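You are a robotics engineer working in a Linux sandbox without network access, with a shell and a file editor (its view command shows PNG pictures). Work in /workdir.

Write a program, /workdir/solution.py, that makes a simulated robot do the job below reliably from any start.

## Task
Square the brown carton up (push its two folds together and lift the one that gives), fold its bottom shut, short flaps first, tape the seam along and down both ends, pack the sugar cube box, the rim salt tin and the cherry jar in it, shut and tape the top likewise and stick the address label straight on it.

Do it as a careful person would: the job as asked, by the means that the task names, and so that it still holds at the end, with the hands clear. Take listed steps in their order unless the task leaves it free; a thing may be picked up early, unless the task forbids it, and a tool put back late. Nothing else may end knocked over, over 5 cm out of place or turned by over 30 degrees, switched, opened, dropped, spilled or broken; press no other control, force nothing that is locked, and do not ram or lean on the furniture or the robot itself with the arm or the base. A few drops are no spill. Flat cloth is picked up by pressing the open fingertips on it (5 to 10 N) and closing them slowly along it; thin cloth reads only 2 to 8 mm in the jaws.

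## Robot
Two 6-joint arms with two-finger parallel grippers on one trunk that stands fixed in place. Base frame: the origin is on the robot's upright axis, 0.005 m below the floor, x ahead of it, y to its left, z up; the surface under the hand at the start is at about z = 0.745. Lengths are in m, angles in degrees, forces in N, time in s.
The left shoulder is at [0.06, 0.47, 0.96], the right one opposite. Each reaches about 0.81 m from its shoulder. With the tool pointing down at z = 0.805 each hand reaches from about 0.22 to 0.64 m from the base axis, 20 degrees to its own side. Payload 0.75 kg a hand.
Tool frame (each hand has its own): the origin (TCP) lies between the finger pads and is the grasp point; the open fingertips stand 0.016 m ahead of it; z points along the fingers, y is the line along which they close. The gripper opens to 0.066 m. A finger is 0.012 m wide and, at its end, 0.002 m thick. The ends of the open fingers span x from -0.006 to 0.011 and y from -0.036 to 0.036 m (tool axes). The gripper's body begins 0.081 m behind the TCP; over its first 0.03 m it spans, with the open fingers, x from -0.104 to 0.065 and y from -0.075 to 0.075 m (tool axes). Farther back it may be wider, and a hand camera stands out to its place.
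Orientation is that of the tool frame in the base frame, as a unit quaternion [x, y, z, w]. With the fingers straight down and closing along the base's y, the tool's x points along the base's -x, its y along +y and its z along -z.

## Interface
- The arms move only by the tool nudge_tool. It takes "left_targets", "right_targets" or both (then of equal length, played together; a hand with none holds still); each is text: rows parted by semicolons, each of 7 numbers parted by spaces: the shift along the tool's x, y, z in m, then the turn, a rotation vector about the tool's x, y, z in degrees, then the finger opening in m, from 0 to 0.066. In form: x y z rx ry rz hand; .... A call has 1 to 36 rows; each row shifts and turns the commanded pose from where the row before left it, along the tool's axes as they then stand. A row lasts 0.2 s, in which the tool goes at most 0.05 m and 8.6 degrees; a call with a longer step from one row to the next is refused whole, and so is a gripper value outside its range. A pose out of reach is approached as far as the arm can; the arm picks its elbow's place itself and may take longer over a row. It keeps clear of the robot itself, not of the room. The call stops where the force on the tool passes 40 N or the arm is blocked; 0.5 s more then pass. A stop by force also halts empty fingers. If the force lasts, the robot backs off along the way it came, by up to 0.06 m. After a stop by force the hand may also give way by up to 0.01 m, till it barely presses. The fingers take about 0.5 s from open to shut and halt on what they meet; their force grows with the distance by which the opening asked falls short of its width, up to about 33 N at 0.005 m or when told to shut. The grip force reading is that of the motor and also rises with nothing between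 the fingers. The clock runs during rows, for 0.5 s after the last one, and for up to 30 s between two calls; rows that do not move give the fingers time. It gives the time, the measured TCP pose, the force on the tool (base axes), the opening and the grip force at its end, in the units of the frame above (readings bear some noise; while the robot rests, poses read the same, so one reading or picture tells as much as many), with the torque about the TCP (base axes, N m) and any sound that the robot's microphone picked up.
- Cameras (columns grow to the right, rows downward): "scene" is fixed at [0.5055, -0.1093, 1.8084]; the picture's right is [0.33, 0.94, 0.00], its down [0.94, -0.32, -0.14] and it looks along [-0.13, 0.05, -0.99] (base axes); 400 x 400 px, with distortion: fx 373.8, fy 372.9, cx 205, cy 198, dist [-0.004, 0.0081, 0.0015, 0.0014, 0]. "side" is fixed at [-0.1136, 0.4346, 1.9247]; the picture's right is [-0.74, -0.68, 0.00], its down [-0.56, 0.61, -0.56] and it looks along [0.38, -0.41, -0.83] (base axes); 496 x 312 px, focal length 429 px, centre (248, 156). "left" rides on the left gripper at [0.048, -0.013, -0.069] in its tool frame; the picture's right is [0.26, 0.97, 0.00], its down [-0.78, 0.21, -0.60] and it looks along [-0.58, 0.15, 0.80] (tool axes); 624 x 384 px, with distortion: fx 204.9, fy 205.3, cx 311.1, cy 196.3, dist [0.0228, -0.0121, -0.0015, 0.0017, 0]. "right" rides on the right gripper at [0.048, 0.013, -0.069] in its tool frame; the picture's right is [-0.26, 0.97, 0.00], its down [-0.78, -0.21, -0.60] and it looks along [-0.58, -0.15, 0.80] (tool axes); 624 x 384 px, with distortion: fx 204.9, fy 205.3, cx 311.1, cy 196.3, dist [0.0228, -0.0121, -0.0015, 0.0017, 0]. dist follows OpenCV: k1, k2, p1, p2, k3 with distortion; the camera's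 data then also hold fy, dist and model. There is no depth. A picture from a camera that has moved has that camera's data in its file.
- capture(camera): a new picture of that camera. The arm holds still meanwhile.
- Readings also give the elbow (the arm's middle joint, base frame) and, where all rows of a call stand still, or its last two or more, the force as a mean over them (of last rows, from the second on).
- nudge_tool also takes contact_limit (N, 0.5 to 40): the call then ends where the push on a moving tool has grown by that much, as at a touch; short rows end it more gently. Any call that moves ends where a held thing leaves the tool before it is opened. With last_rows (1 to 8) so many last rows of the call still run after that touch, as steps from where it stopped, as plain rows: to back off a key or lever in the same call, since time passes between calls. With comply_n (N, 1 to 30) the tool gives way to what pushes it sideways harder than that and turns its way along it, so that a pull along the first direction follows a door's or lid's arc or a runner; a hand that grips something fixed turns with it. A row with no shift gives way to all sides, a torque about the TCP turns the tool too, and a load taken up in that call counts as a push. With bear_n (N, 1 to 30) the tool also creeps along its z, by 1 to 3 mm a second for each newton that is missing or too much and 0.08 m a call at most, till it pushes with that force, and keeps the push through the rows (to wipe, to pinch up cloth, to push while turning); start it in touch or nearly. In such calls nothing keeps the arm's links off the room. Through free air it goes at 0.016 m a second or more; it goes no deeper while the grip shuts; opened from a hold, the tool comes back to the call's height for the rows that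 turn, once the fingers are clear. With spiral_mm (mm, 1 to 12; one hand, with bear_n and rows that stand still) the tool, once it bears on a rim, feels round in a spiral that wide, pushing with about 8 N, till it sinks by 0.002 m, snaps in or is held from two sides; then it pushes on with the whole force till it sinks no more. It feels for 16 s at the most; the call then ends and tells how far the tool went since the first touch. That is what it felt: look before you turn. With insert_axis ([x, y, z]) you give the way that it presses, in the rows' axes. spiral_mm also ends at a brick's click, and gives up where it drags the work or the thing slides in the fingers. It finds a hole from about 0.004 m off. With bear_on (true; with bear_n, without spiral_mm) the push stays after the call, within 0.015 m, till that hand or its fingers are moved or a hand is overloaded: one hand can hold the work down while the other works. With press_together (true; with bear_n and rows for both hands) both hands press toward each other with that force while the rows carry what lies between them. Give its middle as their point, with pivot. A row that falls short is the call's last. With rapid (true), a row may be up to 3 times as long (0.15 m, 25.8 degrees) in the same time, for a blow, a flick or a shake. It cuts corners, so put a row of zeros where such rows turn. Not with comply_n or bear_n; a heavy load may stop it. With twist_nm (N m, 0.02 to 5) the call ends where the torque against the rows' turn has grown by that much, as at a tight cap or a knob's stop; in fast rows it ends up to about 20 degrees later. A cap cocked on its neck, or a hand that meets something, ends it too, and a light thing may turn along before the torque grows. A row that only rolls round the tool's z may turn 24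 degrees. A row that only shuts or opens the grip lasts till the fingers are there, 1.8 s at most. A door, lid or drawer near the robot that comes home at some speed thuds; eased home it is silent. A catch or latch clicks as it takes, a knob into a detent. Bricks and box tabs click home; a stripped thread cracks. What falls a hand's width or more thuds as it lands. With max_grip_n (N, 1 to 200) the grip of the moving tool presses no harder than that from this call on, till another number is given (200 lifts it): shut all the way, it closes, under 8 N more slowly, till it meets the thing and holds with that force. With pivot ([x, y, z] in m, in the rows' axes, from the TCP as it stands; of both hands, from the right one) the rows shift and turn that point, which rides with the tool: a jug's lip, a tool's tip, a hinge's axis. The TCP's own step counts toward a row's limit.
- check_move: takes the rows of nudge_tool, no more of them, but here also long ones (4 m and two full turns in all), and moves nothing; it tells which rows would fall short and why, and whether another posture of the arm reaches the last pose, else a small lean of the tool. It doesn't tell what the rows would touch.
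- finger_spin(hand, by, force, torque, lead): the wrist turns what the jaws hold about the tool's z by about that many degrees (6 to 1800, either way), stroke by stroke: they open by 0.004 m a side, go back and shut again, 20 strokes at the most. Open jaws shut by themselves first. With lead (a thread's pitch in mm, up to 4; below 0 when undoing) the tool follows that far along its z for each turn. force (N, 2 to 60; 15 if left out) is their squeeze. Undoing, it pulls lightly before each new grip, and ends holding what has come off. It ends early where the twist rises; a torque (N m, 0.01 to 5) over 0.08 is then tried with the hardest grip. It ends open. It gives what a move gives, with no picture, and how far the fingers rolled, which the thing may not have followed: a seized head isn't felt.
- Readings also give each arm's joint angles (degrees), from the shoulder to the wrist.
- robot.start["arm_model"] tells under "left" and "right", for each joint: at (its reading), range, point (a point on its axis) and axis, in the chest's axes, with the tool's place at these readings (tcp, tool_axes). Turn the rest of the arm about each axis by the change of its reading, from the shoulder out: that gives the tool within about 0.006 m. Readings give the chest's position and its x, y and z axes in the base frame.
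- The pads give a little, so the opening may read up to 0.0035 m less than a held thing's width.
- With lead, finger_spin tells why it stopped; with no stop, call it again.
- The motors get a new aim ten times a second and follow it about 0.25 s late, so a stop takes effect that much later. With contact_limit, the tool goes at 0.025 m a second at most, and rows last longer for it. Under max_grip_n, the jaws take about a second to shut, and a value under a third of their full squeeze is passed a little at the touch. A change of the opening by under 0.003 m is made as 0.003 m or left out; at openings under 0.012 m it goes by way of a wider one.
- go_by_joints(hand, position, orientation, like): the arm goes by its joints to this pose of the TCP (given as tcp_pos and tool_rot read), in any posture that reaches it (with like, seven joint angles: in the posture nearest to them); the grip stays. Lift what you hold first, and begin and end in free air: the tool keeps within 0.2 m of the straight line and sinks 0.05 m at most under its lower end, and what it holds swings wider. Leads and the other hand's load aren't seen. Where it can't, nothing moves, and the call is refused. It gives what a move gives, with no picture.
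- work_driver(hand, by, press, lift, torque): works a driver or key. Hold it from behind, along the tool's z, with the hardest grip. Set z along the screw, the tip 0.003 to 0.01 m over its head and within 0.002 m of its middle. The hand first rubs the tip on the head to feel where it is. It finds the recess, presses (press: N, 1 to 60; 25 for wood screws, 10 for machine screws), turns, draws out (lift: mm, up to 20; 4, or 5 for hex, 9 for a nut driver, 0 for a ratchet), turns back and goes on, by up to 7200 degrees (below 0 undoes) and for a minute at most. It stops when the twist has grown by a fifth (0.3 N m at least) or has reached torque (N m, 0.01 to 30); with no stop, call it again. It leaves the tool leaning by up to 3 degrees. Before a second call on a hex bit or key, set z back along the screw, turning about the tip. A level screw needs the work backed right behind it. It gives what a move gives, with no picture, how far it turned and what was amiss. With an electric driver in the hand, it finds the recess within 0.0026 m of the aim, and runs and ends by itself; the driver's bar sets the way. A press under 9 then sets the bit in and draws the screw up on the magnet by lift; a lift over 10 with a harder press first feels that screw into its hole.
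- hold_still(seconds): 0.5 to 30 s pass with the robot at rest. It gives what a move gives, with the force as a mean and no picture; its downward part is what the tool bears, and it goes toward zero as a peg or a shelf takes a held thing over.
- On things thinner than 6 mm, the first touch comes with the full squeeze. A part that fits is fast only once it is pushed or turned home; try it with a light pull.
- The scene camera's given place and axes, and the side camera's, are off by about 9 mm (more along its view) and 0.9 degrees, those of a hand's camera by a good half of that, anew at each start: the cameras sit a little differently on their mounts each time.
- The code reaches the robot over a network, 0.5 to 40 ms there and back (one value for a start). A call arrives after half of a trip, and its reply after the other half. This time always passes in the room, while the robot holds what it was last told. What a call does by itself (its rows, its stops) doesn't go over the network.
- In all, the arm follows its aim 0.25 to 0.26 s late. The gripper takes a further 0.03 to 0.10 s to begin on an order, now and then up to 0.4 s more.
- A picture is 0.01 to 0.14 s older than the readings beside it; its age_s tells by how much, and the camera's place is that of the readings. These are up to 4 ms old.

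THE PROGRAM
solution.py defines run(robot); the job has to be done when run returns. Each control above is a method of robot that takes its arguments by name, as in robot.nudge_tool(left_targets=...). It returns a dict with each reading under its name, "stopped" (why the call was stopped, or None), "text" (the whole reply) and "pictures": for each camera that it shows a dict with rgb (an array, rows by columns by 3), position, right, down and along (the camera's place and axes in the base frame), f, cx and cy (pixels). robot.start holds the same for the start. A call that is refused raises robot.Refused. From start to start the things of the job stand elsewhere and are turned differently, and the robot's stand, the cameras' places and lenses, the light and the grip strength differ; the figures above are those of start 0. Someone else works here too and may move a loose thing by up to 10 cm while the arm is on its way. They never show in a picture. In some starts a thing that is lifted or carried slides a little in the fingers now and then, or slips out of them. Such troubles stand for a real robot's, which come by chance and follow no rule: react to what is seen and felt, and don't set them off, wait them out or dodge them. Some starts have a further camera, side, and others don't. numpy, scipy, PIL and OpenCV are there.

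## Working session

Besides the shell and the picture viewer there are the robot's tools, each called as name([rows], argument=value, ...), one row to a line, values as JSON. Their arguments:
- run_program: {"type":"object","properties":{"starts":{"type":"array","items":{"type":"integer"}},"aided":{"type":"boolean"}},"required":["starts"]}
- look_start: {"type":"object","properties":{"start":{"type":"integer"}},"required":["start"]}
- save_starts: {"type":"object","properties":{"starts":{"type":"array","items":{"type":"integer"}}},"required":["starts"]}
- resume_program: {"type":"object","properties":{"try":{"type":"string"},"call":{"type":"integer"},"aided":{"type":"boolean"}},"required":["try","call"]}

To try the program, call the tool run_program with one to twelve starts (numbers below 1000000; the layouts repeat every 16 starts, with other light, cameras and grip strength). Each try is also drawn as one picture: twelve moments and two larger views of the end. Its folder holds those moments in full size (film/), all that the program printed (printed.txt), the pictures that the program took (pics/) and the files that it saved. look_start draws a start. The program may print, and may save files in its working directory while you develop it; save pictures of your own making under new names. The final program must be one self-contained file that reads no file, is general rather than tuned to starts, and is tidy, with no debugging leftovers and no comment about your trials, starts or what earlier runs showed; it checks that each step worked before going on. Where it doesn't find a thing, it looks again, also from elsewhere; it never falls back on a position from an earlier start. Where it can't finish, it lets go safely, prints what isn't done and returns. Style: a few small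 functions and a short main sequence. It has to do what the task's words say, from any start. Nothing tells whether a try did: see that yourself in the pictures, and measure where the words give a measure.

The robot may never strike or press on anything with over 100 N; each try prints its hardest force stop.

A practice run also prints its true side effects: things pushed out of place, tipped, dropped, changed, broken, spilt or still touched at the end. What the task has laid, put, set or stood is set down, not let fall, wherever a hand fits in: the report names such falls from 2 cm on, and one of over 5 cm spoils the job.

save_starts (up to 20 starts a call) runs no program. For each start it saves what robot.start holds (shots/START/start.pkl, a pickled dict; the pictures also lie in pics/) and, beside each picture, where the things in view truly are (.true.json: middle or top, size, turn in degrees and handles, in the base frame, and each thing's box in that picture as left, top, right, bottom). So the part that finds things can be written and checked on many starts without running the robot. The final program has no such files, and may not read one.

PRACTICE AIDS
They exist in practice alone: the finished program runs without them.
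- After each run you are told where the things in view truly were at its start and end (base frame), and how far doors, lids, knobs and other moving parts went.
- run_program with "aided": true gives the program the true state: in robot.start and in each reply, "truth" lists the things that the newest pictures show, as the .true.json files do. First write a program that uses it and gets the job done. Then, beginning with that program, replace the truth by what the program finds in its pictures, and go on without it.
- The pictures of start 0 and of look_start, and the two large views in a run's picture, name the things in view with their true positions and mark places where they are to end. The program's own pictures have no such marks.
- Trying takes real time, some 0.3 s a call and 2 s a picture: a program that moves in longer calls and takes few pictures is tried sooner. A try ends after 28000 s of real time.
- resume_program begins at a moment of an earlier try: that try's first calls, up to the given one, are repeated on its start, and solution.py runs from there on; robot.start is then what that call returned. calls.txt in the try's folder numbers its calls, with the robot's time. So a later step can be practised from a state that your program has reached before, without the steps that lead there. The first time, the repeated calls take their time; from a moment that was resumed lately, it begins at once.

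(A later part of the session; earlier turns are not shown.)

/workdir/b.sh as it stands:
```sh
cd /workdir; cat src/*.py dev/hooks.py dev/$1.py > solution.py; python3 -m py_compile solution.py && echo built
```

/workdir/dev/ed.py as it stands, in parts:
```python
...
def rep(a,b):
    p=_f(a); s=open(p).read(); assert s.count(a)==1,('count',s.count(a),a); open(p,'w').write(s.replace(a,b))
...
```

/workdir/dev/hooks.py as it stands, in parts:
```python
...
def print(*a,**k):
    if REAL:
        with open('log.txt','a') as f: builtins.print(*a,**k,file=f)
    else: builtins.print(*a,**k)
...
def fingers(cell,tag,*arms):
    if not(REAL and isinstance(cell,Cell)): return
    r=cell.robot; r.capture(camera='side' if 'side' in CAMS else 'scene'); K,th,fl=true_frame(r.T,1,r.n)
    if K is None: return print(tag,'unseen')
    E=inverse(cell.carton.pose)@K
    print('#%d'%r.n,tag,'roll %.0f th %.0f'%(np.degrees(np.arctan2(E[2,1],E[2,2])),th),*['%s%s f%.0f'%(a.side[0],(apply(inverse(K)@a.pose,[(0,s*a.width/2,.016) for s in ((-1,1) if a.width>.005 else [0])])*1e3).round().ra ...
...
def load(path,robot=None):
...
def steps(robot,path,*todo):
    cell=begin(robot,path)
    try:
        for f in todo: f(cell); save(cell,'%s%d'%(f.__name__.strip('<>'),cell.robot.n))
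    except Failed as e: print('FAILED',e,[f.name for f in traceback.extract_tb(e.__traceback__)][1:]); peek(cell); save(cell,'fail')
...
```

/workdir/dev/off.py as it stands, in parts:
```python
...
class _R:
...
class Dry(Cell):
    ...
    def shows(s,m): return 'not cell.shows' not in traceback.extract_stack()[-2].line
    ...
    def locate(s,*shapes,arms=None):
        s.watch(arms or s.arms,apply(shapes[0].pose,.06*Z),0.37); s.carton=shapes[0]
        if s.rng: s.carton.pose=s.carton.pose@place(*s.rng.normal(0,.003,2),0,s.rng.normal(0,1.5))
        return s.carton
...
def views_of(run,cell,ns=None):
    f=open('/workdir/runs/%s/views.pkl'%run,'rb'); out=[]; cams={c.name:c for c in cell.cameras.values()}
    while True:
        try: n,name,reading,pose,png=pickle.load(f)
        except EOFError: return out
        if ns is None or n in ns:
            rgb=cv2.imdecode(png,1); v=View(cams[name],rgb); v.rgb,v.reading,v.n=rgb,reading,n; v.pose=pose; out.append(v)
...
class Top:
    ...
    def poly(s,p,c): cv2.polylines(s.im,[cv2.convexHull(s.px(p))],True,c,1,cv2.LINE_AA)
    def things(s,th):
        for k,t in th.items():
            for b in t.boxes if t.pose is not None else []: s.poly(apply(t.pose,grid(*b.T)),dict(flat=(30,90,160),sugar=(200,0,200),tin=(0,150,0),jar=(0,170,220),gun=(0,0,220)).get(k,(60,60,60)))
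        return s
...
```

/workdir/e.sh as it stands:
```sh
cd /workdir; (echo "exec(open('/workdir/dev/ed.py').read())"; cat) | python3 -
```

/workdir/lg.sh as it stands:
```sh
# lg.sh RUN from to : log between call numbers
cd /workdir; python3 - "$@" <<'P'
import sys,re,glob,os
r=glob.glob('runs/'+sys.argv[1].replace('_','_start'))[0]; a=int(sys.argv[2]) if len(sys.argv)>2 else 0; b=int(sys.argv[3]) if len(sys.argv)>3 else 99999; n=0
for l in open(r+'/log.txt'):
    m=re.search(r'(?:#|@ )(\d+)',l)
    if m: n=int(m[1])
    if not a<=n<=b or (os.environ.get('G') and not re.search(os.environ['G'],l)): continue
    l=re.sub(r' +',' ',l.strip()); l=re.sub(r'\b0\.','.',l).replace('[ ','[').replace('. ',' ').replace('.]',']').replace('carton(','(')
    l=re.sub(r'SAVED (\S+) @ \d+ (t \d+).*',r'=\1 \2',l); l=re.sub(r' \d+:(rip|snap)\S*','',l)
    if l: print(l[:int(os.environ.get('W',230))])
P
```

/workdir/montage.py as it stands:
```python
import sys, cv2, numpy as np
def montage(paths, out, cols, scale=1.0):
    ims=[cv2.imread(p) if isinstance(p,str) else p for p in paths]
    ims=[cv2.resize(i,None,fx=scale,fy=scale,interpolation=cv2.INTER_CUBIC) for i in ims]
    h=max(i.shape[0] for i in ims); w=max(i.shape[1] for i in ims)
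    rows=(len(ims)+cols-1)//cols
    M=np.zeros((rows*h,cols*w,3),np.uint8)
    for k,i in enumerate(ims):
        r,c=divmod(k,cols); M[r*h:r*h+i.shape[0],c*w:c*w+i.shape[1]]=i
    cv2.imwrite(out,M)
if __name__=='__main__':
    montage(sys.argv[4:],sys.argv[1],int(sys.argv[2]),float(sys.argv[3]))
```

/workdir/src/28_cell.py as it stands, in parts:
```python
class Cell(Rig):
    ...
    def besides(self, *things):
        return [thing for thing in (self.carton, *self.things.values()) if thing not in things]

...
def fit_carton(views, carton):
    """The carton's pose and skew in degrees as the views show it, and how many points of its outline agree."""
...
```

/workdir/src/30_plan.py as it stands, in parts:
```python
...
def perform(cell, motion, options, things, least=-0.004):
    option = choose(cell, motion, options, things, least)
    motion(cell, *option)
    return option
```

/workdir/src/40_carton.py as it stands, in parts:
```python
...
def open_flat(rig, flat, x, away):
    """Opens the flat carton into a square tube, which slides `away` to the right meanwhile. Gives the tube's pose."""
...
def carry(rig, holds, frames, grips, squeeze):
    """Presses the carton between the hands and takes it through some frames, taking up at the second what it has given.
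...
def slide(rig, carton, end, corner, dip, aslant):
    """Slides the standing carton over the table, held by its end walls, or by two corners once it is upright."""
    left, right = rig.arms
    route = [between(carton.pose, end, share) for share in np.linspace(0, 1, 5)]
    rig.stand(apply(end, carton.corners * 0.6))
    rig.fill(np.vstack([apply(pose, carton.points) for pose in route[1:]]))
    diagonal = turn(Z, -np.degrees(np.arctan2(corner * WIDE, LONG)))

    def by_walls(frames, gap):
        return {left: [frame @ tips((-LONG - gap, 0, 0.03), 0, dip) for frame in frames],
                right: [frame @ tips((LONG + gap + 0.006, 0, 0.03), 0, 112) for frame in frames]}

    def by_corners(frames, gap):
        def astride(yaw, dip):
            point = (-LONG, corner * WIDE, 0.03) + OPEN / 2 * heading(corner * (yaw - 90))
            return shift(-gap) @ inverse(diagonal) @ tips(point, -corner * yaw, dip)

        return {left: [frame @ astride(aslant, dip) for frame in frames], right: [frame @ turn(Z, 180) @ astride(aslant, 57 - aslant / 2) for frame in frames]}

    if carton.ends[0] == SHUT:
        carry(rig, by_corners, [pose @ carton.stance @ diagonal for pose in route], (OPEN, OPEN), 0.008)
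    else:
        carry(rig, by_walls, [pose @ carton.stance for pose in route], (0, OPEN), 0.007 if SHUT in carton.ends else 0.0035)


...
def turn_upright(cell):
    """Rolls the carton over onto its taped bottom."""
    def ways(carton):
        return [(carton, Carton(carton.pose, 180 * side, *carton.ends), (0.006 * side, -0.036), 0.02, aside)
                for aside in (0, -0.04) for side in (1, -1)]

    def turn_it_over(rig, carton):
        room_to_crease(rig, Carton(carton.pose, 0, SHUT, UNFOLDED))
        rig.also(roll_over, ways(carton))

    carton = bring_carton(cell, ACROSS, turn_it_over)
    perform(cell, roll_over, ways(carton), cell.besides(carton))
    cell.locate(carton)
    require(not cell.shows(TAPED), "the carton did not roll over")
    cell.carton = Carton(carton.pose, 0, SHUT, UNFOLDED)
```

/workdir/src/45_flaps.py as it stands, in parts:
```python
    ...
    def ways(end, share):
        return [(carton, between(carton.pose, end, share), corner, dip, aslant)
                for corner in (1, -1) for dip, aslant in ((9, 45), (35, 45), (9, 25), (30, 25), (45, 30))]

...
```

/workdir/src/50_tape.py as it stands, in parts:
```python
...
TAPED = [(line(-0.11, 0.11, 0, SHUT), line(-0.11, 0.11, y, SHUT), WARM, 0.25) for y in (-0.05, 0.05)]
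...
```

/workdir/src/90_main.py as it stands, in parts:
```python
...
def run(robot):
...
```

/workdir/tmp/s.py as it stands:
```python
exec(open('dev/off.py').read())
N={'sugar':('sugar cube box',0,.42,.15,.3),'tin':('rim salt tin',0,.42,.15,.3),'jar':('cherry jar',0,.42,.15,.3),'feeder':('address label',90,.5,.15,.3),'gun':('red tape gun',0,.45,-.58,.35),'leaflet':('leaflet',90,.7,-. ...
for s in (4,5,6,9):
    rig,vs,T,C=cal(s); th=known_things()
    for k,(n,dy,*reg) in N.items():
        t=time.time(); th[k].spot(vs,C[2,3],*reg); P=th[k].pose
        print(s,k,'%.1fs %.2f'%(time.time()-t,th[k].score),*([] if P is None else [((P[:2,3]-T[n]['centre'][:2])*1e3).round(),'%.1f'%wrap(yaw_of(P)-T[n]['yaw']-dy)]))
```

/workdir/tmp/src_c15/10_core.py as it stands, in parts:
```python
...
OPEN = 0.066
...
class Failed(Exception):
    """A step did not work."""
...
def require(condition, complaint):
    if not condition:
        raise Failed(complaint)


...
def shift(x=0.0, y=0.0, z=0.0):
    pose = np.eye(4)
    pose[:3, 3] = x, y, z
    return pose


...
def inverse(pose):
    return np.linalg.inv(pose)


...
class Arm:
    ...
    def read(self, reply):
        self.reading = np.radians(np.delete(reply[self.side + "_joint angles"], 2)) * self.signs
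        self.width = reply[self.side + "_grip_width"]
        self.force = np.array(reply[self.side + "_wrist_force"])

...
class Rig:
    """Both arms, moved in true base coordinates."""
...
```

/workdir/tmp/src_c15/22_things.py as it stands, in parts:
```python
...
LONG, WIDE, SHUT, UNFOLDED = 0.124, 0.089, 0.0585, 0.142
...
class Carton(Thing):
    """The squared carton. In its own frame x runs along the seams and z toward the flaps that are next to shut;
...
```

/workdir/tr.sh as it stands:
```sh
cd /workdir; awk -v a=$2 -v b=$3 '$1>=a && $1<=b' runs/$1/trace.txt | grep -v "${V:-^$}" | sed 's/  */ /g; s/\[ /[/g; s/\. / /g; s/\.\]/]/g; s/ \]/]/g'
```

```bash
cd /workdir && W=220 sh lg.sh 120_236 326 386; sh tr.sh 120_start236 358 380 | cut -c1-140 | grep -v "rise\|swing" | tail -12; echo; grep -h -B2 "carried roll -\?1[0-9][0-9]" runs/1{16,17,20}_start*/log.txt 2>/dev/null | grep carried | sed 's/  */ /g' | cut -d' ' -f3- | cut -c1-100
```

```text
#328 LOC (.381 -.185 -46) moved (.003 -.001 1) skew -2 hits [221] err [-1 2 -2] yaw .2 roll 0 tilt .0 th 92 fl 90 90 90 90 | 0 ? 1 0
shows .94
=tape328 t 592
?work_on_the_carton 1s [(.380 -.205 -82) 1] room 11; plan slide 0s room 12 [(.381 -.185 -46) (.380 -.205 -82) 1 30 25]
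#342 felt roll 0 th 92 l[-124 -8 27] f21 r[134 -33 30 132 33 31] f23 lag 5
#344 felt roll 0 th 92 l[-123 -14 27] f14 r[135 -41 30 133 25 30] f21 lag 5
#346 carried roll 0 th 92 l[-122 -28 27] f20 r[137 -59 30 135 7 30] f16 lag 6
#356 LOC (.408 -.201 -84) moved (.000 .028 -2) skew -2 hits [204] err [-2  -2] yaw .2 roll 0 tilt .0 th 92 fl 89 89 90 90 | 0 0 0 ?
?turn_it_over 0s [(.408 -.201 -84)] room 6; plan roll_over 0s room 6 [(.408 -.201 -84) (.408 -.201 -84) [.006 -.036] .02 -.04]
#371 felt roll -0 th 92 l[-122 8 -35] f25 r[129 -10 -34 129 12 -34] f20 lag 7
#373 felt roll -0 th 92 l[-122 8 -34] f17 r[128 -10 -35 128 12 -35] f19 lag 7
#376 carried roll 91 th 92 l[-122 2 -33] f20 r[128 -2 -39 127 -2 -17] f13 lag 6
#386 LOC (.405 -.203 -85) moved (.001 -.003 -0) skew -0 hits [139] err [-5 -31 -55] yaw .5 roll 90 tilt .0 th 92 fl 89 89 90 90 | 0 0 ? 0
shows .01
=turn_upright386 t 694
?move_good 0s no; plan move_it_away 0s room 12 [(.300 .060 90)]
plan remove 0s room 14 [move_good box(.383 .126 -149) (.300 .060 -90) 0 0 90]
spot box .82 (.385 .127 -149) [4 -2] -1
FAILED the hand does not hold the sugar cube box ['pack_one', 'pack', 'move_away', 'perform', 'remove', 'h', 'move_good', 'holds', 'require']
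362 feel l[399 -56 844] e[-0.7 -0.9 0.3] f[-9 11 6] w0.0 r[424 -346 843] e[-3.3 0 -0.6] f[12 -4 -12] w21.7
363 feel l[400 -57 844] e[-0.1 -0.4 0.2] f[-9 11 8] w0.0 r[423 -345 844] e[-3.5 -0.1 -0.3] f[10 -2 -11] w21.7
364 feel l[401 -57 844] e[0.9 -0.1 0.3] f[-10 12 7] w0.0 r[423 -343 843] e[-3.4 0.2 -0.5] f[12 -4 -12] w21.7
365 feel l[401 -58 844] e[0.2 -0.1 -0.6] f[-10 12 7] w0.0 r[424 -343 844] e[-2.9 -0.1 -0.1] f[10 -3 -12] w21.7
366 feel l[402 -59 844] e[1.1 0.1 -0.2] f[-9 13 6] w0.0 r[424 -341 844] e[-3 0.3 -0.2] f[12 -4 -11] w21.7
367 feel l[403 -59 844] e[2.3 0.7 -0.2] f[-11 15 7] w0.0 r[424 -341 844] e[-2.6 -0.8 0.1] f[11 -5 -12] w21.7
368 feel l[403 -60 844] e[2.7 1.2 -0] f[-12 17 7] w0.0 r[424 -342 844] e[-2.1 -1.9 0.3] f[12 -8 -11] w22.0
369 feel l[404 -60 843] e[3.1 2.2 -1.1] f[-12 19 8] w0.0 r[425 -342 844] e[-1.8 -3.5 0.3] f[12 -8 -12] w22.0
370 feel l[404 -60 844] e[3.4 2.8 -0.5] f[-12 20 8] w0.0 r[424 -342 844] e[-1.9 -4.3 0.1] f[13 -10 -11] w21.7
372 carry l[403 -59 849] e[1.8 4.2 -7.6] f[11 -7 -12] w0.0 r[423 -340 855] e[-3 -2.7 -0.7] f[13 -6 -13] w21.7
375 carry l[391 -61 829] e[4.4 4 -2.8] f[-10 14 9] w0.0 r[416 -341 831] e[-0.6 -2.2 -0.5] f[-9 -4 7] w21.7
377 carry l[382 -33 829] e[-1.7 1.8 -2.7] f[10 -11 -11] w0.0 r[417 -368 831] e[-2.7 0.4 -0.1] f[-10 4 7] w21.7

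roll -179 th 92 l[-127. 10. -28.] f19 r[120. -5. -19. 120. 17. -19.] f11 lag 6
roll -180 th 92 l[-100. 91. -22. -128. 33. -22.] f22 r[ 93. -89. -32. 122. -29. -32.] f16 lag 6
roll -180 th 92 l[-101. 92. -23. -128. 33. -22.] f15 r[ 95. -89. -32. 123. -29. -32.] f19 lag 9
roll 180 th 92 l[-128. -32. -19. -97. -89. -19.] f20 r[120. 32. -25. 87. 89. -26.] f14 lag 5
roll -180 th 92 l[-119. -2. -29.] f16 r[128. -13. -36. 127. 9. -36.] f15 lag 7
roll -180 th 92 l[-121. -28. -25. -88. -85. -25.] f16 r[126. 37. -29. 93. 93. -29.] f16 lag 6
roll -180 th 92 l[-124. -3. -29.] f17 r[124. -13. -36. 124. 9. -36.] f15 lag 9
roll 180 th 92 l[-126. -29. -27. -94. -86. -27.] f23 r[122. 35. -30. 89. 93. -30.] f14 lag 6
roll -175 th 92 l[-125. 5. -27.] f19 r[121. -11. -11. 120. 10. -13.] f11 lag 8
roll -180 th 92 l[-123. -31. -33. -96. -92. -33.] f16 r[124. 24. -30. 96. 84. -31.] f15 lag 4
roll 180 th 92 l[-122. 12. -36.] f18 r[127. 9. -30. 126. 31. -30.] f15 lag 5
roll 180 th 92 l[-122. -30. -25. -90. -88. -25.] f19 r[126. 36. -29. 93. 93. -29.] f14 lag 4
roll 172 th 92 l[-127. 3. -29.] f18 r[124. -9. -28. 123. 13. -24.] f10 lag 5
roll 180 th 92 l[ -93. 85. -36. -126. 27. -36.] f27 r[ 97. -95. -37. 128. -37. -37.] f17 lag 6
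roll 180 th 92 l[-120. -50. -32. -71. -95. -32.] f18 r[127. 41. -34. 78. 85. -33.] f12 lag 8
roll 178 th 92 l[-126. -9. -31.] f17 r[123. -13. -37. 122. 9. -36.] f13 lag 6
roll 180 th 92 l[-124. -37. -32. -92. -93. -32.] f19 r[125. 29. -33. 91. 86. -33.] f15 lag 5
roll 170 th 92 l[-126. -7. -27.] f18 r[124. -9. -21. 123. 12. -18.] f10 lag 6
roll 180 th 92 l[ -97. 89. -30. -126. 31. -30.] f22 r[ 97. -89. -34. 126. -30. -33.] f20 lag 12
roll -180 th 92 l[-126. -33. -29. -93. -90. -29.] f21 r[123. 33. -32. 89. 90. -32.] f12 lag 8
roll -180 th 92 l[-124. -44. -33. -77. -90. -33.] f14 r[122. 45. -33. 74. 90. -33.] f9 lag 8
roll 171 th 92 l[-126. -2. -29.] f18 r[123. -4. -24. 122. 18. -21.] f15 lag 6
roll -180 th 92 l[-127. -26. -32. -99. -86. -32.] f17 r[120. 34. -32. 91. 94. -33.] f14 lag 5
roll -180 th 92 l[-124. 7. -25.] f19 r[124. -4. -36. 123. 18. -36.] f14 lag 10
roll 180 th 92 l[-124. -29. -23. -97. -88. -23.] f20 r[122. 32. -28. 94. 91. -29.] f16 lag 6
roll -180 th 92 l[-124. 7. -25.] f21 r[123. -2. -37. 122. 20. -37.] f13 lag 7
roll 180 th 92 l[-124. -26. -30. -98. -87. -30.] f16 r[122. 31. -28. 94. 91. -28.] f12 lag 4
roll 176 th 92 l[-126. 11. -29.] f15 r[123. -5. -29. 124. 17. -28.] f11 lag 7
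roll -180 th 92 l[-124. -35. -28. -92. -92. -28.] f19 r[125. 28. -31. 93. 86. -31.] f14 lag 6
roll 180 th 92 l[-122. -46. -29. -77. -93. -30.] f16 r[125. 40. -33. 78. 86. -33.] f19 lag 5
roll -169 th 92 l[-127. -3. -24.] f20 r[122. -11. -22. 121. 11. -26.] f11 lag 7
roll -180 th 92 l[-121. -36. -36. -96. -97. -36.] f13 r[126. 21. -30. 99. 81. -30.] f11 lag 4
roll -180 th 92 l[-125. 5. -30.] f18 r[123. -6. -41. 123. 16. -41.] f15 lag 8
roll 180 th 92 l[-122. -31. -32. -94. -91. -33.] f16 r[126. 27. -35. 97. 87. -36.] f17 lag 11
roll 180 th 92 l[-126. 16. -36.] f16 r[126. 6. -26. 125. 28. -26.] f11 lag 5
roll 180 th 92 l[-126. -31. -26. -94. -88. -26.] f15 r[124. 35. -32. 91. 92. -32.] f14 lag 5
roll -180 th 92 l[-125. -5. -31.] f17 r[125. -10. -35. 124. 12. -35.] f12 lag 6
roll 180 th 92 l[-125. -30. -28. -97. -90. -28.] f18 r[125. 29. -31. 96. 89. -31.] f11 lag 6
roll -180 th 92 l[-126. -4. -29.] f18 r[121. -7. -36. 120. 15. -36.] f16 lag 7
roll 180 th 92 l[-129. -31. -30. -95. -88. -30.] f17 r[116. 37. -31. 82. 93. -31.] f18 lag 5
roll -173 th 92 l[-125. 3. -28.] f19 r[122. -12. -16. 122. 9. -19.] f11 lag 9
roll 180 th 92 l[-121. -32. -32. -94. -93. -32.] f16 r[125. 25. -32. 97. 84. -32.] f13 lag 8
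roll -180 th 92 l[-122. 13. -37.] f18 r[127. 4. -34. 126. 26. -34.] f12 lag 4
roll -180 th 92 l[ -91. 91. -31. -124. 34. -31.] f28 r[ 95. -85. -34. 128. -28. -34.] f9 lag 11
roll 180 th 92 l[-121. -43. -30. -73. -88. -30.] f18 r[125. 48. -32. 77. 93. -32.] f16 lag 8
roll 180 th 92 l[-120. -40. -32. -74. -87. -31.] f13 r[124. 47. -32. 76. 93. -32.] f20 lag 7
roll 180 th 92 l[-122. 9. -37.] f17 r[125. 3. -43. 123. 26. -43.] f13 lag 8
roll 180 th 92 l[-119. -29. -30. -91. -89. -30.] f16 r[125. 29. -34. 96. 89. -34.] f13 lag 7
roll -180 th 92 l[-125. -11. -34.] f18 r[123. -13. -35. 122. 9. -34.] f15 lag 5
roll 180 th 92 l[-122. -30. -32. -94. -91. -33.] f18 r[125. 27. -29. 97. 87. -29.] f14 lag 3
roll 180 th 92 l[-121. 7. -31.] f21 r[128. 1. -39. 127. 23. -39.] f14 lag 5
roll 180 th 92 l[-128. 11. -28.] f21 r[122. -4. -32. 122. 18. -32.] f12 lag 7
roll -180 th 92 l[ -95. 89. -27. -129. 33. -27.] f21 r[ 91. -90. -29. 124. -33. -29.] f20 lag 8
roll -180 th 92 l[ -98. 89. -25. -130. 33. -25.] f15 r[ 91. -90. -30. 123. -32. -29.] f18 lag 9
roll 180 th 92 l[-128. -34. -18. -97. -91. -18.] f18 r[122. 31. -26. 90. 88. -26.] f15 lag 6
roll 175 th 92 l[-126. 5. -30.] f16 r[123. -6. -23. 122. 16. -21.] f12 lag 5
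roll 180 th 92 l[-124. -37. -30. -92. -95. -30.] f20 r[126. 27. -32. 93. 85. -33.] f13 lag 4
roll 180 th 92 l[-122. -47. -32. -76. -93. -32.] f16 r[125. 39. -33. 77. 85. -33.] f14 lag 5
roll -180 th 92 l[-126. -1. -27.] f22 r[124. -8. -38. 123. 14. -38.] f14 lag 8
roll 180 th 92 l[-120. -37. -31. -92. -97. -31.] f16 r[129. 22. -31. 100. 82. -30.] f16 lag 7
roll -180 th 92 l[-127. 4. -31.] f20 r[122. -9. -42. 122. 13. -42.] f13 lag 6
roll -180 th 92 l[ -99. 84. -35. -127. 24. -35.] f20 r[ 98. -95. -39. 125. -35. -39.] f24 lag 10
roll 180 th 92 l[-124. -35. -30. -95. -95. -30.] f18 r[126. 26. -37. 96. 85. -37.] f9 lag 8
roll 180 th 91 l[-120. -5. -32.] f17 r[128. -13. -37. 127. 9. -37.] f13 lag 6
roll 180 th 91 l[-123. -28. -21. -91. -86. -22.] f18 r[126. 37. -28. 93. 93. -28.] f15 lag 7
roll -178 th 92 l[-125. 6. -28.] f19 r[124. -4. -38. 124. 18. -38.] f12 lag 5
roll 180 th 92 l[-123. -33. -29. -96. -92. -29.] f20 r[127. 26. -34. 99. 86. -34.] f14 lag 4
roll -180 th 92 l[-124. -13. -40.] f18 r[124. -15. -35. 123. 7. -34.] f16 lag 5
roll -180 th 92 l[ -93. 91. -27. -126. 35. -27.] f25 r[ 92. -87. -27. 126. -30. -27.] f19 lag 11
roll -180 th 92 l[-123. -29. -28. -95. -88. -27.] f16 r[122. 32. -25. 93. 91. -25.] f12 lag 4
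roll -180 th 92 l[-123. 16. -29.] f23 r[123. 0. -35. 122. 23. -35.] f16 lag 7
roll 180 th 92 l[-126. -26. -25. -94. -84. -25.] f18 r[121. 36. -28. 88. 93. -28.] f14 lag 5
roll -176 th 92 l[-124. -10. -30.] f16 r[126. -15. -31. 125. 7. -33.] f11 lag 6
roll -180 th 92 l[-125. -30. -30. -93. -88. -30.] f17 r[123. 35. -32. 90. 92. -33.] f12 lag 5
roll -180 th 92 l[-125. -9. -29.] f20 r[125. -18. -37. 124. 3. -37.] f16 lag 8
roll 180 th 92 l[-125. -31. -29. -97. -90. -29.] f18 r[125. 30. -30. 96. 89. -30.] f13 lag 5
roll 180 th 92 l[-126. 12. -33.] f20 r[119. 1. -39. 119. 23. -39.] f14 lag 9
roll 180 th 92 l[ -95. 89. -37. -125. 31. -36.] f21 r[ 92. -91. -36. 122. -32. -36.] f24 lag 10
roll -180 th 92 l[-123. -29. -37. -96. -90. -36.] f15 r[120. 26. -34. 93. 86. -34.] f17 lag 4
```

```bash
cd /workdir && cat dev/sv.py; ls runs/120_start236/pics | sed -n 1,400p | tr '\n' ' ' | sed 's/.png//g' | grep -v json | cut -c1-50; grep -n "side\|scene" runs/120_start236/calls.txt | awk -F: '$1>335 && $1<400' | cut -c1-80; grep -n "capture" runs/120_start236/calls.txt | awk -F: '$1<=342' | wc -l
```

```text
# sv.py RUN n [scale] [x0 y0 x1 y1]: last n side pictures (or list a,b,c)
import sys,glob,cv2; sys.path.insert(0,'/workdir')
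from montage import montage
d=glob.glob('/workdir/runs/%s*'%sys.argv[1])[0]; fs=sorted(glob.glob(d+'/pics/*_side.png'),key=lambda f:int(f.split('/')[-1].split('_')[0])) or sorted(glob.glob(d+'/pics/*_scene.png'))
a=sys.argv[2]; fs=[fs[int(i)] for i in a.split(',') if i] if ',' in a else fs[-int(a):]
s=float(sys.argv[3]) if len(sys.argv)>3 else 2; b=list(map(int,sys.argv[4:8])) or [170,50,370,230]
montage([cv2.imread(f)[b[1]:b[3],b[0]:b[2]] for f in fs],'/workdir/tmp/v.png',min(len(fs),3),s)
74
```

```bash
cd /workdir && ls runs/120_start236/pics | sed -n 145,185p | grep png | tr '\n' ' '; cat > tmp/a.py <<'E'
exec(open('dev/off.py').read())
c=load('120_start236/turn_upright386',_R())
v=views_of('120_start236',c,[326,327,354,355,384,385])
t=Top(400,'236').things(dict(c.things,flat=c.carton)); t.poly(np.c_[c.table[:,0],0*c.table[:,0,0]],(0,200,0))
montage([u.rgb[...,::-1] for u in v]+[cv2.resize(t.im,(624,384))],'tmp/v.png',3,.75)
E
python3 tmp/a.py
```

```text
352_side.png 356_side.png 370_left.png 371_right.png 372_scene.png 386_side.png 388_side.png 390_side.png 399_left.png 400_right.png 401_scene.png 417_side.png 419_side.png 423_side.png 431_left.png 432_right.png 433_scene.png 440_left.png 444_side.png 460_right.png 
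```

View /workdir/tmp/v.png

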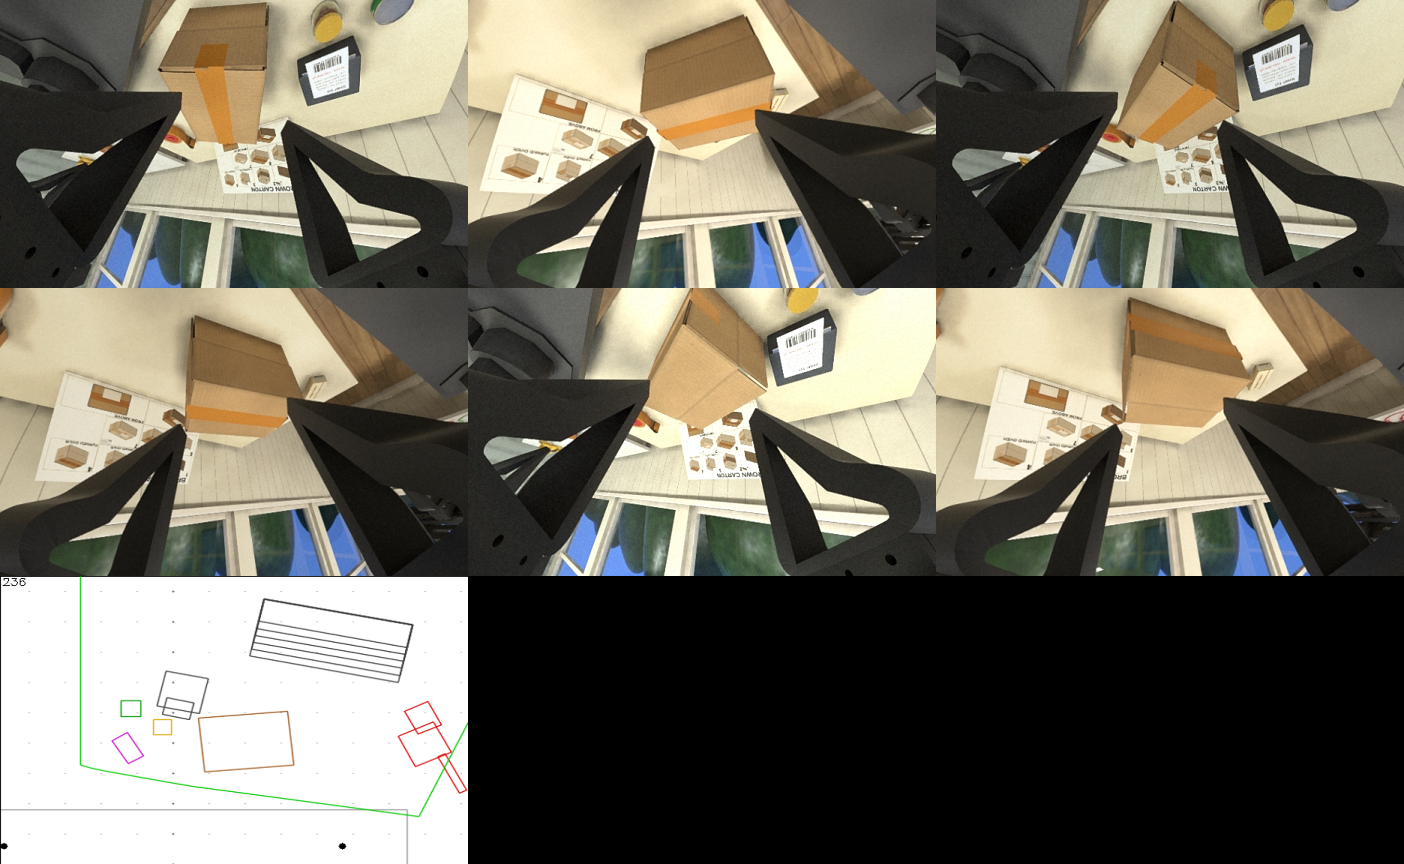

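```bash
cd /workdir && sh e.sh <<'E'
rep("for aside in (0, -0.04) for side in (1, -1)]","for aside in (0, -0.04) for side in (1, -1) if side * carton.roll >= 0]")
rep('''    perform(cell, roll_over, ways(carton), cell.besides(carton))
    cell.locate(carton)
    require(not cell.shows(TAPED), "the carton did not roll over")
    cell.carton = Carton(carton.pose, 0, SHUT, UNFOLDED)
''','''    _, goal, *_ = perform(cell, roll_over, ways(carton), cell.besides(carton))
    carton = cell.locate(*(Carton(goal.pose, roll, *goal.ends) for roll in (0, goal.roll / 2)))
    require(not carton.roll and not cell.shows(TAPED), "the carton did not roll over")
    cell.carton = Carton(carton.pose, 0, SHUT, UNFOLDED)
''')
rep('''    if carton.ends[0] == SHUT:
        carry(rig, by_corners, [pose @ carton.stance @ diagonal for pose in route], (OPEN, OPEN), 0.008)
    else:
        carry(rig, by_walls, [pose @ carton.stance for pose in route], (0, OPEN), 0.007 if SHUT in carton.ends else 0.0035)
''','''    middles = [shift(z=carton.stance[2, 3]) @ pose for pose in route]
    if carton.ends[0] == SHUT:
        carry(rig, by_corners, [middle @ diagonal for middle in middles], (OPEN, OPEN), 0.008)
    else:
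        carry(rig, by_walls, middles, (0, OPEN), 0.007 if SHUT in carton.ends else 0.0035)
''')
E
cat > tmp/a.py <<'E'
exec(open('dev/off.py').read())
for f in sorted(glob.glob('runs/1[12][0-9]_start*/turn_upright*.pkl')):
    n=int(f.split('upright')[1][:-4]); run=f.split('/')[1]; c=load(f[5:-4],_R()); v=views_of(run,c,range(n-2,n+1))
    if v: print(run[9:],*[fit_carton(v,Carton(c.carton.pose,r,UNFOLDED,SHUT))[2] for r in(0,90)],end='; ')
E
python3 tmp/a.py; echo; W=200 sh lg.sh 120_229 440 470;  W=200 sh lg.sh 120_229 646 668; W=200 sh lg.sh 120_229 786 796; sh lg.sh 120_229 0 37 | grep -o "spot gun[^;]*"
```

```text
18 176 114; 21 195 167; 24 229 156; 31 162 158; 0 213 165; 14 204 159; 15 204 173; 23 195 177; 28 220 205; 37 224 181; 41 203 162; 6 222 151; 7 199 141; 9 153 133; 0 211 156; 20 218 185; 23 207 165; 27 192 170; 29 212 161; 3 222 188; 33 221 182; 41 200 166; 58 214 175; 6 215 150; 7 207 140; 209 210 185; 210 225 185; 213 219 184; 216 218 161; 217 171 146; 218 213 166; 219 194 152; 220 179 158; 222 182 135; 223 212 163; 28 229 179; 224 186 162; 225 215 159; 226 205 174; 227 189 165; 228 205 157; 229 202 164; 230 180 170; 231 210 154; 232 209 161; 233 174 129; 236 140 208; 239 210 190; 
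#443 left tin [-4 1 -3] yaw 88 w 64.0 66.1
plan move_good 0s room 12 [tin(.270 .030 0) (.380 -.127 -81) 1 0 115 .23]
spot tin .76 (.272 .031 0) [6 -]
#458 nudge_tool stopped in row 9 (right hand): the held thing left the tool; the commanded pose is now the measured one
FAILED something has slipped out of the fingers ['pack_one', 'pack', 'perform', 'h', 'move_good', 'move', 'move', 'play', 'play', 'require']
#461 err [-2 -6 -4] yaw -.9 roll 180 tilt .0 th 92 fl 89 ? ? ? | 0 0 0 0
=fail461 t 829
#465 nudge_tool None right hand out of reach, approached as far as the arm can: row 19 (row 19: the arm is stretched; short by .027 m and 3.0 degrees)
#646 LOC (.397 -.200 -52) moved (.004 .014 4) skew 2 hits [105] err [-4 -4 -4] yaw -1.5 roll 180 tilt -.0 th 92 fl ? 89 ? ? | 89 89 90 89
=shut646 t 1176
?room_to_tape 1s [(.397 -.200 -52) 118 0] room 4; ?take_gun 0s [gun(.662 -.629 30)] room 15; spot gun .97 (.675 -.636 31) [2 -2] -0
#659 gun believed [2 - 13] -21.3 true [- 1 10] in -.6 out -21.9 w 21.7
plan run_tape 0s room 11 [(.397 -.200 -52) 118 0]
#660 nudge_tool stopped in row 4 (right hand): the force on the tool passed its limit at 40 N (the readings are from after the stop); the commanded pose is now the measured one
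#664 nudge_tool stopped in row 5 (right hand): the force on the tool passed its limit at 40 N (the readings are from after the stop); the commanded pose is now the measured one
#787 LOC (.396 -.200 -51) moved (.000 .000 0) skew 2 hits [159] err [-4 -4 -4] yaw -1.3 roll -180 tilt .0 th 92 fl ? ? ? ? | 89 89 90 90
shows .96
=label787 t 1456
spot gun .75 (.692 -.642 30) [8 ] -1
FAILED there is no room to remove ['return_gun', 'perform', 'choose', 'choose', 'rehearse']
#795 err [-4 -4 -4] yaw -1.3 roll -180 tilt .0 th 92 fl ? ? ? ? | 89 89 90 90
=fail795 t 1463
spot gun .80 (.665 -.626 29) [6 1] -1
```

```bash
cd /workdir && W=250 sh lg.sh 120_239 37 152 | grep -v "^spot"; sh tr.sh 120_start239 112 136 | cut -c1-140; W=250 sh lg.sh 120_231 160 185;  sh tr.sh 120_start231 168 185 | cut -c1-140
```

```text
#46 LOC (.335 -.167 -6) moved (-.001 -.000 0) skew 0 hits [194] err [4 -2 -4] yaw -1.1 th 2 fl 0 ? 0 0 | 0 0 ? 0
?open_flat 1s no; ?open_the_carton 1s [(.380 -.180 -5) .06] room 8; plan slide_flat 0s room 13 [(.335 -.167 -6) (.380 -.180 -5) .009 0 77 -.035]
touch l -1.8 touch r -.9#92 LOC (.385 -.176 -6) moved (.005 .004 -1) skew 0 hits [268] err [1 -2 -4] yaw -.6 th 2 fl 0 ? 0 0 | 0 ? ? 0
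?open_flat 0s [(.385 -.176 -6) 0 .03] room 10; touch l .2 touch r .9#114 reach r[- -6 -1] err [-1 16 -4] yaw -.6 th 2 fl 0 ? 0 0 | 0 ? 0 0
#116 reach r[2 -7 1] err [1 24 12] yaw -.6 th 10 fl 0 0 0 0 | 0 ? 0 0
#119 reach r[1 -7 ] err [1 24 3] yaw -.6 th 20 fl 0 0 0 0 | 0 ? 0 0
#121 open_f l[7 7 2] r[2 -2 2] err [-7 15 -3] yaw .4 th 46 fl 0 0 0 0 | 0 ? 0 0
#123 nudge_tool stopped in row 4 (right hand): the force on the tool passed its limit at 40 N (the readings are from after the stop); the commanded pose is now the measured one
#126 nudge_tool stopped in row 6 (right hand): the force on the tool passed its limit at 40 N (the readings are from after the stop); the commanded pose is now the measured one
#129 nudge_tool stopped in row 8 (right hand): the force on the tool passed its limit at 40 N (the readings are from after the stop); the commanded pose is now the measured one
#132 nudge_tool stopped in row 8 (right hand): the force on the tool passed its limit at 40 N (the readings are from after the stop); the commanded pose is now the measured one
FAILED a move was cut short ['square_up', 'open_flat', 'move', 'move', 'play', 'play']
#135 err [7 59 6] yaw .4 th 68 fl 0 0 0 0 | 0 ? 0 0
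=fail135 t 202
#152 LOC (.397 -.108 -8) moved (.004 .069 -1) skew 0 hits [155] err [1 -3 -4] yaw -1.5 th 16 fl 0 0 0 0 | 0 0 0 0
112 meet_folds r[380 -468 769] e[-1.5 -1.2 -0.9] f[-8 -1 2] w66.1
113 reach l[409 -34 760] e[6 4.2 -1.2] f[-10 21 9] w30.0 r[382 -452 769] e[-1.1 -6.2 -1.2] f[-12 -9 4] w66.1
115 reach l[418 -28 760] e[15.1 11.1 -1] f[-6 22 10] w30.0 r[385 -423 846] e[0.7 -7.6 0.7] f[-2 -10 -10] w66.1
118 reach l[417 -27 760] e[14.7 11.6 -1.1] f[-4 19 10] w30.0 r[385 -420 844] e[0.5 -6.8 0.3] f[-2 -8 -10] w66.1
120 open_flat l[399 -32 767] e[7.4 5.7 1.7] f[11 -14 -5] w29.4 r[373 -368 888] e[2.1 -2.4 2.3] f[3 -2 -7] w66.1
134 open_flat l[430 -4 828] e[0.6 1.1 -0.4] f[-6 4 -1] w30.0 r[392 -255 933] e[-0.3 -0.8 -0.1] f[-5 -3 -3] w66.1
136 jaws r[393 -256 933] e[0.3 -1.5 -0.3] f[1 -2 0] w66.1
touch l .4 touch r 1.7 #174 nudge_tool stopped in row 5 (right hand): the force on the tool passed its limit at 40 N (the readings are from after the stop); the commanded pose is now the measured one
#177 nudge_tool stopped in row 10 (right hand): the force on the tool passed its limit at 40 N (the readings are from after the stop); the commanded pose is now the measured one
#180 nudge_tool stopped in row 31 (right hand): the force on the tool passed its limit at 40 N (the readings are from after the stop); the commanded pose is now the measured one
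168 feel l[301 -22 753] e[0 0 -0] f[7 -14 5] w31.1 r[267 -408 760] e[0.8 -1.5 -1.9] f[-11 -3 5] w66.0
169 feel l[301 -22 753] e[0 0 -0] f[8 -14 6] w31.1 r[269 -405 760] e[1.8 -1 -1.8] f[-8 -3 5] w66.0
170 feel l[301 -22 753] e[0 0 0] f[7 -14 6] w30.9 r[268 -404 760] e[1.3 -1.9 -1.8] f[-10 -4 6] w66.0
171 feel l[301 -22 753] e[0 0 -0] f[7 -15 7] w30.9 r[268 -402 759] e[0.8 -1.6 -2.8] f[-8 -4 6] w66.0
172 feel l[301 -22 753] e[0 0 0] f[7 -14 6] w30.9 r[268 -402 759] e[1 -3.2 -2.8] f[-10 -9 8] w66.0
173 feel l[301 -22 753] e[0 0 0] f[7 -14 6] w30.9 r[268 -401 759] e[1 -5.1 -2.9] f[-11 -11 10] w66.0
185 slide_flat l[404 -49 756] e[-0 0.3 2.6] f[5 -6 3] w30.4 r[437 -430 760] e[-0.1 -1.7 -2.2] f[-15 -2 5] w66.0
```

```bash
cd /workdir && sed -n 122,134p runs/120_start239/calls.txt | cut -c1-200; for s in 239 231 224 226; do echo $s $(grep -o "r\[[^]]*\] e\[[^]]*\] f\[[^]]*\]" runs/120_start$s/trace.txt | python3 -c "
import sys,re,numpy as np
A=np.array([[float(x) for x in re.findall(r'-?\d+\.?\d*',l)] for l in sys.stdin]); f=np.linalg.norm(A[:,6:],axis=1); print(np.percentile(f,[50,90,99,100]).round())
for i in np.argsort(f)[-3:]: print(A[i])
"); done; grep -n "open_flat\|reach\|bend" runs/120_start239/trace.txt | tail -14 | sed 's/  */ /g' | cut -c1-150
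```

```text
122 189.4 s nudge_tool
123 190.7 s nudge_tool
124 191.4 s go_by_joints
125 192.2 s go_by_joints
126 193.7 s nudge_tool
127 194.4 s go_by_joints
128 195.2 s go_by_joints
129 197.1 s nudge_tool
130 197.9 s go_by_joints
131 198.6 s go_by_joints
132 200.7 s nudge_tool
133 201.4 s go_by_joints
134 202.2 s go_by_joints
239 [10. 21. 30. 35.] [422. 64. 770. 4.2 -1. 2.2 -12. -30. 6. ] [ 5.610e+02 -3.290e+02 1.184e+03 9.000e-01 -2.700e+00 -1.000e+00 -2.600e+01 -2.000e+00 -2.100e+01] [ 5.610e+02 -3.290e+02 1.184e+03 9.000e-01 -2.700e+00 -1.000e+00 -2.700e+01 -2.000e+00 -2.200e+01]
231 [11. 18. 26. 31.] [324. 146. 755. 4.4 1.4 -3.6 10. 24. -8. ] [ 5.540e+02 -3.360e+02 1.179e+03 2.300e+00 -1.100e+00 -7.000e-01 -2.200e+01 -2.000e+00 -1.900e+01] [ 5.540e+02 -3.360e+02 1.178e+03 2.400e+00 -1.100e+00 -1.700e+00 -2.400e+01 -2.000e+00 -1.900e+01]
224 [11. 21. 30. 38.] [ 468. -7. 1161. -3.1 2.8 1.3 18. 25. 14. ] [ 4.98e+02 -3.60e+01 7.58e+02 -2.00e-01 -2.20e+00 -3.90e+00 2.40e+01 2.90e+01 -1.00e+00] [ 4.98e+02 -3.60e+01 7.58e+02 -4.00e-01 -2.10e+00 -4.10e+00 2.40e+01 2.90e+01 -7.00e+00]
226 [10. 18. 28. 32.] [ 2.840e+02 1.600e+01 1.163e+03 -9.000e-01 3.000e-01 3.000e+00 -4.000e+00 -2.500e+01 -1.600e+01] [ 287. 17. 1161. 2.1 1.2 1.3 -4. -27. -16. ] [ 3.26e+02 8.20e+01 7.74e+02 -1.00e-01 -4.00e-01 -7.00e-01 1.40e+01 2.80e+01 -6.00e+00]
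220:326 open_flat l[385 -14 827] e[-0.5 0.8 -1. ] f[-3 4 -2] w30.0 r[ 399 -271 934] e[-0.3 -1. -0.2] f[-6 -3 -4] w66.1
244:361 reach_good l[521 34 779] e[ 0.8 -3.1 8.6] f[-19 19 4] w65.8 r[ 319 -470 1164] e[-0.6 -0.1 4.1] f[ 3 1 -6] w65.8
317:439 reach l[385 -43 762] e[8.5 3.8 0.2] f[ 4 4 11] w30.0 r[ 437 -458 771] e[ 2.5 -11.1 1.4] f[ 14 -14 -7] w66.1
318:441 reach l[388 -41 762] e[11.2 6.3 -0. ] f[ 6 2 12] w29.7 r[ 434 -423 849] e[ 4.1 -5.8 3. ] f[ 0 -7 -7] w66.1
319:443 open_flat l[368 -43 768] e[3.5 1.8 3. ] f[ 10 -17 -7] w29.7 r[ 410 -371 890] e[2.7 0.1 2.5] f[-2 -4 -9] w66.1
320:449 open_flat l[370 -29 822] e[ 1.1 3.7 -3.2] f[1 1 3] w30.0 r[ 391 -230 916] e[ 2.8 -1.1 1. ] f[-12 -8 2] w65.8
323:453 bend_past_sq l[363 80 956] e[0.2 1.2 1.5] f[ 10 -10 -6] w30.0
324:455 bend_past_sq r[ 386 -185 879] e[1.1 0.5 1.6] f[-10 -9 12] w65.8
325:457 bend_past_sq r[ 395 -313 954] e[-0.4 -0.1 0.1] f[16 5 -1] w65.8
526:746 reach_good l[ 566 472 1168] e[-0.7 1.5 7.9] f[ 2 -1 -4] w66.1 r[354 82 782] e[ 4.3 -1.2 2.1] f[-10 -26 6] w65.8
545:772 reach_good l[ 571 470 1174] e[-1. -0.3 14.3] f[4 0 1] w66.1 r[427 60 769] e[ 4.5 -2.8 1.3] f[-14 -26 7] w66.1
564:798 reach_good l[495 120 799] e[ 0.8 -0. 4.6] f[ 1 -1 5] w59.9
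602:849 reach_good l[325 44 774] e[-0.6 -1. 3.7] f[ 2 -2 4] w66.1
620:870 reach_good l[ 500 470 1172] e[ 1.3 -0.3 11.6] f[ 2 -2 -2] w60.2 r[301 90 773] e[3.1 0.7 2.9] f[-10 -21 4] w64.4
```

```bash
cd /workdir && cat > dev/rx.py <<'E'
_send=Rig.send
def send(s,paths,slowness=1,**o):
    fr=[x for x in traceback.extract_stack() if x.name=='open_flat']
    n=max(map(len,paths.values()))
    if isinstance(s,Cell) and fr and 'at_left_wall' in fr[0].line:
        for i in range(0,n,2):
            ok=_send(s,{a:p[i:i+2] for a,p in paths.items()},slowness,**o)
            I=inverse(s.carton.pose)
            print(i,*['%s e%s f%s'%(a.side[0],((a.pose-a.aim)[:3,3]*1e3).round(),a.force.round()) for a in s.arms],np.degrees(s.right.reading).round())
            if i%4==0: fingers(s,'',*s.arms)
            if not ok or i>20: raise Failed('x')
        return True
    return _send(s,paths,slowness,**o)
Rig.send=send
def op(c): open_flat(c,c.carton.pose,0,.03)
def run(robot): steps(robot,"120_start239/loc92",op)
E
sed -i 's/and .at_left_wall. in fr\[0\].line/and n>25 and len(paths)==2 and fr[0].name==traceback.extract_stack()[-6].name/' dev/rx.py; sed -i 's/ and fr\[0\].name==traceback.extract_stack()\[-6\].name/ and s.right.pose[2,3]>.87 and s.left.pose[2,3]<.8/' dev/rx.py; sh b.sh rx
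```

```text
built
```

resume_program(try="120_start239", call=92, aided=true)

```text
start 239: the program ran to its end; ended at 193 s after 48 calls; force stops 0; side effects: gift carton right is still touched; gift carton back is still touched; gift carton left is still touched; picture: runs/121_start239/film.png
truly, at the start (base frame, m): brown carton middle [0.339, -0.169, 0.743], turned -97.0 degrees; sugar cube box middle [0.498, 0.117, 0.758], turned 112.0 degrees; brown carton inside top [0.289, -0.163, 0.83], turned -97.0 degrees; rim salt tin middle [0.511, -0.024, 0.758], turned -62.0 degrees; cherry jar middle [0.355, 0.08, 0.771], turned 146.0 degrees; address label middle [0.602, 0.111, 0.816], turned -109.0 degrees; brown carton left wall middle [0.343, -0.134, 0.75], turned to 2.0 degrees (shut 90.0, open 0.0); brown carton left top flap middle [0.437, -0.145, 0.75], turned to 0.0 degrees (shut 90.0, open 0.0); brown carton front top flap middle [0.437, -0.181, 0.743], turned to 0.0 degrees (shut 90.0, open 0.0); brown carton back wall middle [0.318, -0.337, 0.753], turned to 178.0 degrees (shut 90.0, open 0.0); brown carton left bottom flap middle [0.249, -0.122, 0.75], turned to 0.0 degrees (shut 90.0, open 0.0); brown carton front bottom flap middle [0.241, -0.157, 0.743], turned to 0.0 degrees (shut 90.0, open 0.0); brown carton back top flap middle [0.416, -0.349, 0.753], turned to 0.0 degrees (shut 90.0, open 0.0); brown carton back bottom flap middle [0.22, -0.325, 0.753], turned to 0.0 degrees (shut 90.0, open 0.0); label feeder middle [0.626, 0.103, 0.779], turned -109.0 degrees
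truly, at the end (base frame, m): brown carton middle [0.377, -0.167, 0.755], turned -96.0 degrees; sugar cube box middle [0.498, 0.117, 0.758], turned 112.0 degrees; brown carton inside top [0.328, -0.152, 0.841], turned -96.0 degrees; rim salt tin middle [0.512, -0.021, 0.758], turned -61.0 degrees; cherry jar middle [0.355, 0.08, 0.771], turned 146.0 degrees; address label middle [0.602, 0.111, 0.816], turned -109.0 degrees; brown carton left wall middle [0.387, -0.078, 0.824], turned to 62.0 degrees (shut 90.0, open 0.0); brown carton right wall middle [0.36, -0.319, 0.847], turned to 62.0 degrees (shut 90.0, open 0.0); brown carton left top flap middle [0.481, -0.088, 0.824], turned to 0.0 degrees (shut 90.0, open 0.0); brown carton back wall middle [0.37, -0.23, 0.916], turned to 118.0 degrees (shut 90.0, open 0.0); brown carton left bottom flap middle [0.292, -0.067, 0.824], turned to 0.0 degrees (shut 90.0, open 0.0); brown carton right top flap middle [0.454, -0.329, 0.847], turned to -0.1 degrees (shut 90.0, open 0.0); brown carton back top flap middle [0.468, -0.241, 0.916], turned to 0.6 degrees (shut 90.0, open 0.0); brown carton right bottom flap middle [0.265, -0.308, 0.847], turned to -0.0 degrees (shut 90.0, open 0.0); brown carton back bottom flap middle [0.272, -0.219, 0.916], turned to 0.0 degrees (shut 90.0, open 0.0); brown carton front top flap middle [0.475, -0.178, 0.755], turned to 0.0 degrees (shut 90.0, open 0.0)
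truly, parts that move: brown carton left wall turns from 90 (shut) to 0 (open) degrees: 2 at the start, 2 to 62.5 on the way, 62 at the end; brown carton left top flap turns from 90 (shut) to 0 (open) degrees: 0 at the start, 0 to 0 on the way, 0 at the end; brown carton front top flap turns from 90 (shut) to 0 (open) degrees: 0 at the start, 0 to 0 on the way, 0 at the end; brown carton back wall turns from 90 (shut) to 0 (open) degrees: 178 at the start, 117.6 to 178 on the way, 118 at the end; brown carton left bottom flap turns from 90 (shut) to 0 (open) degrees: 0 at the start, 0 to 0 on the way, 0 at the end; brown carton front bottom flap turns from 90 (shut) to 0 (open) degrees: 0 at the start, 0 to 0 on the way, 0 at the end; brown carton back top flap turns from 90 (shut) to 0 (open) degrees: 0 at the start, 0 to 0.6 on the way, 0.6 at the end; brown carton back bottom flap turns from 90 (shut) to 0 (open) degrees: 0 at the start, 0 to 0 on the way, 0 at the end
```

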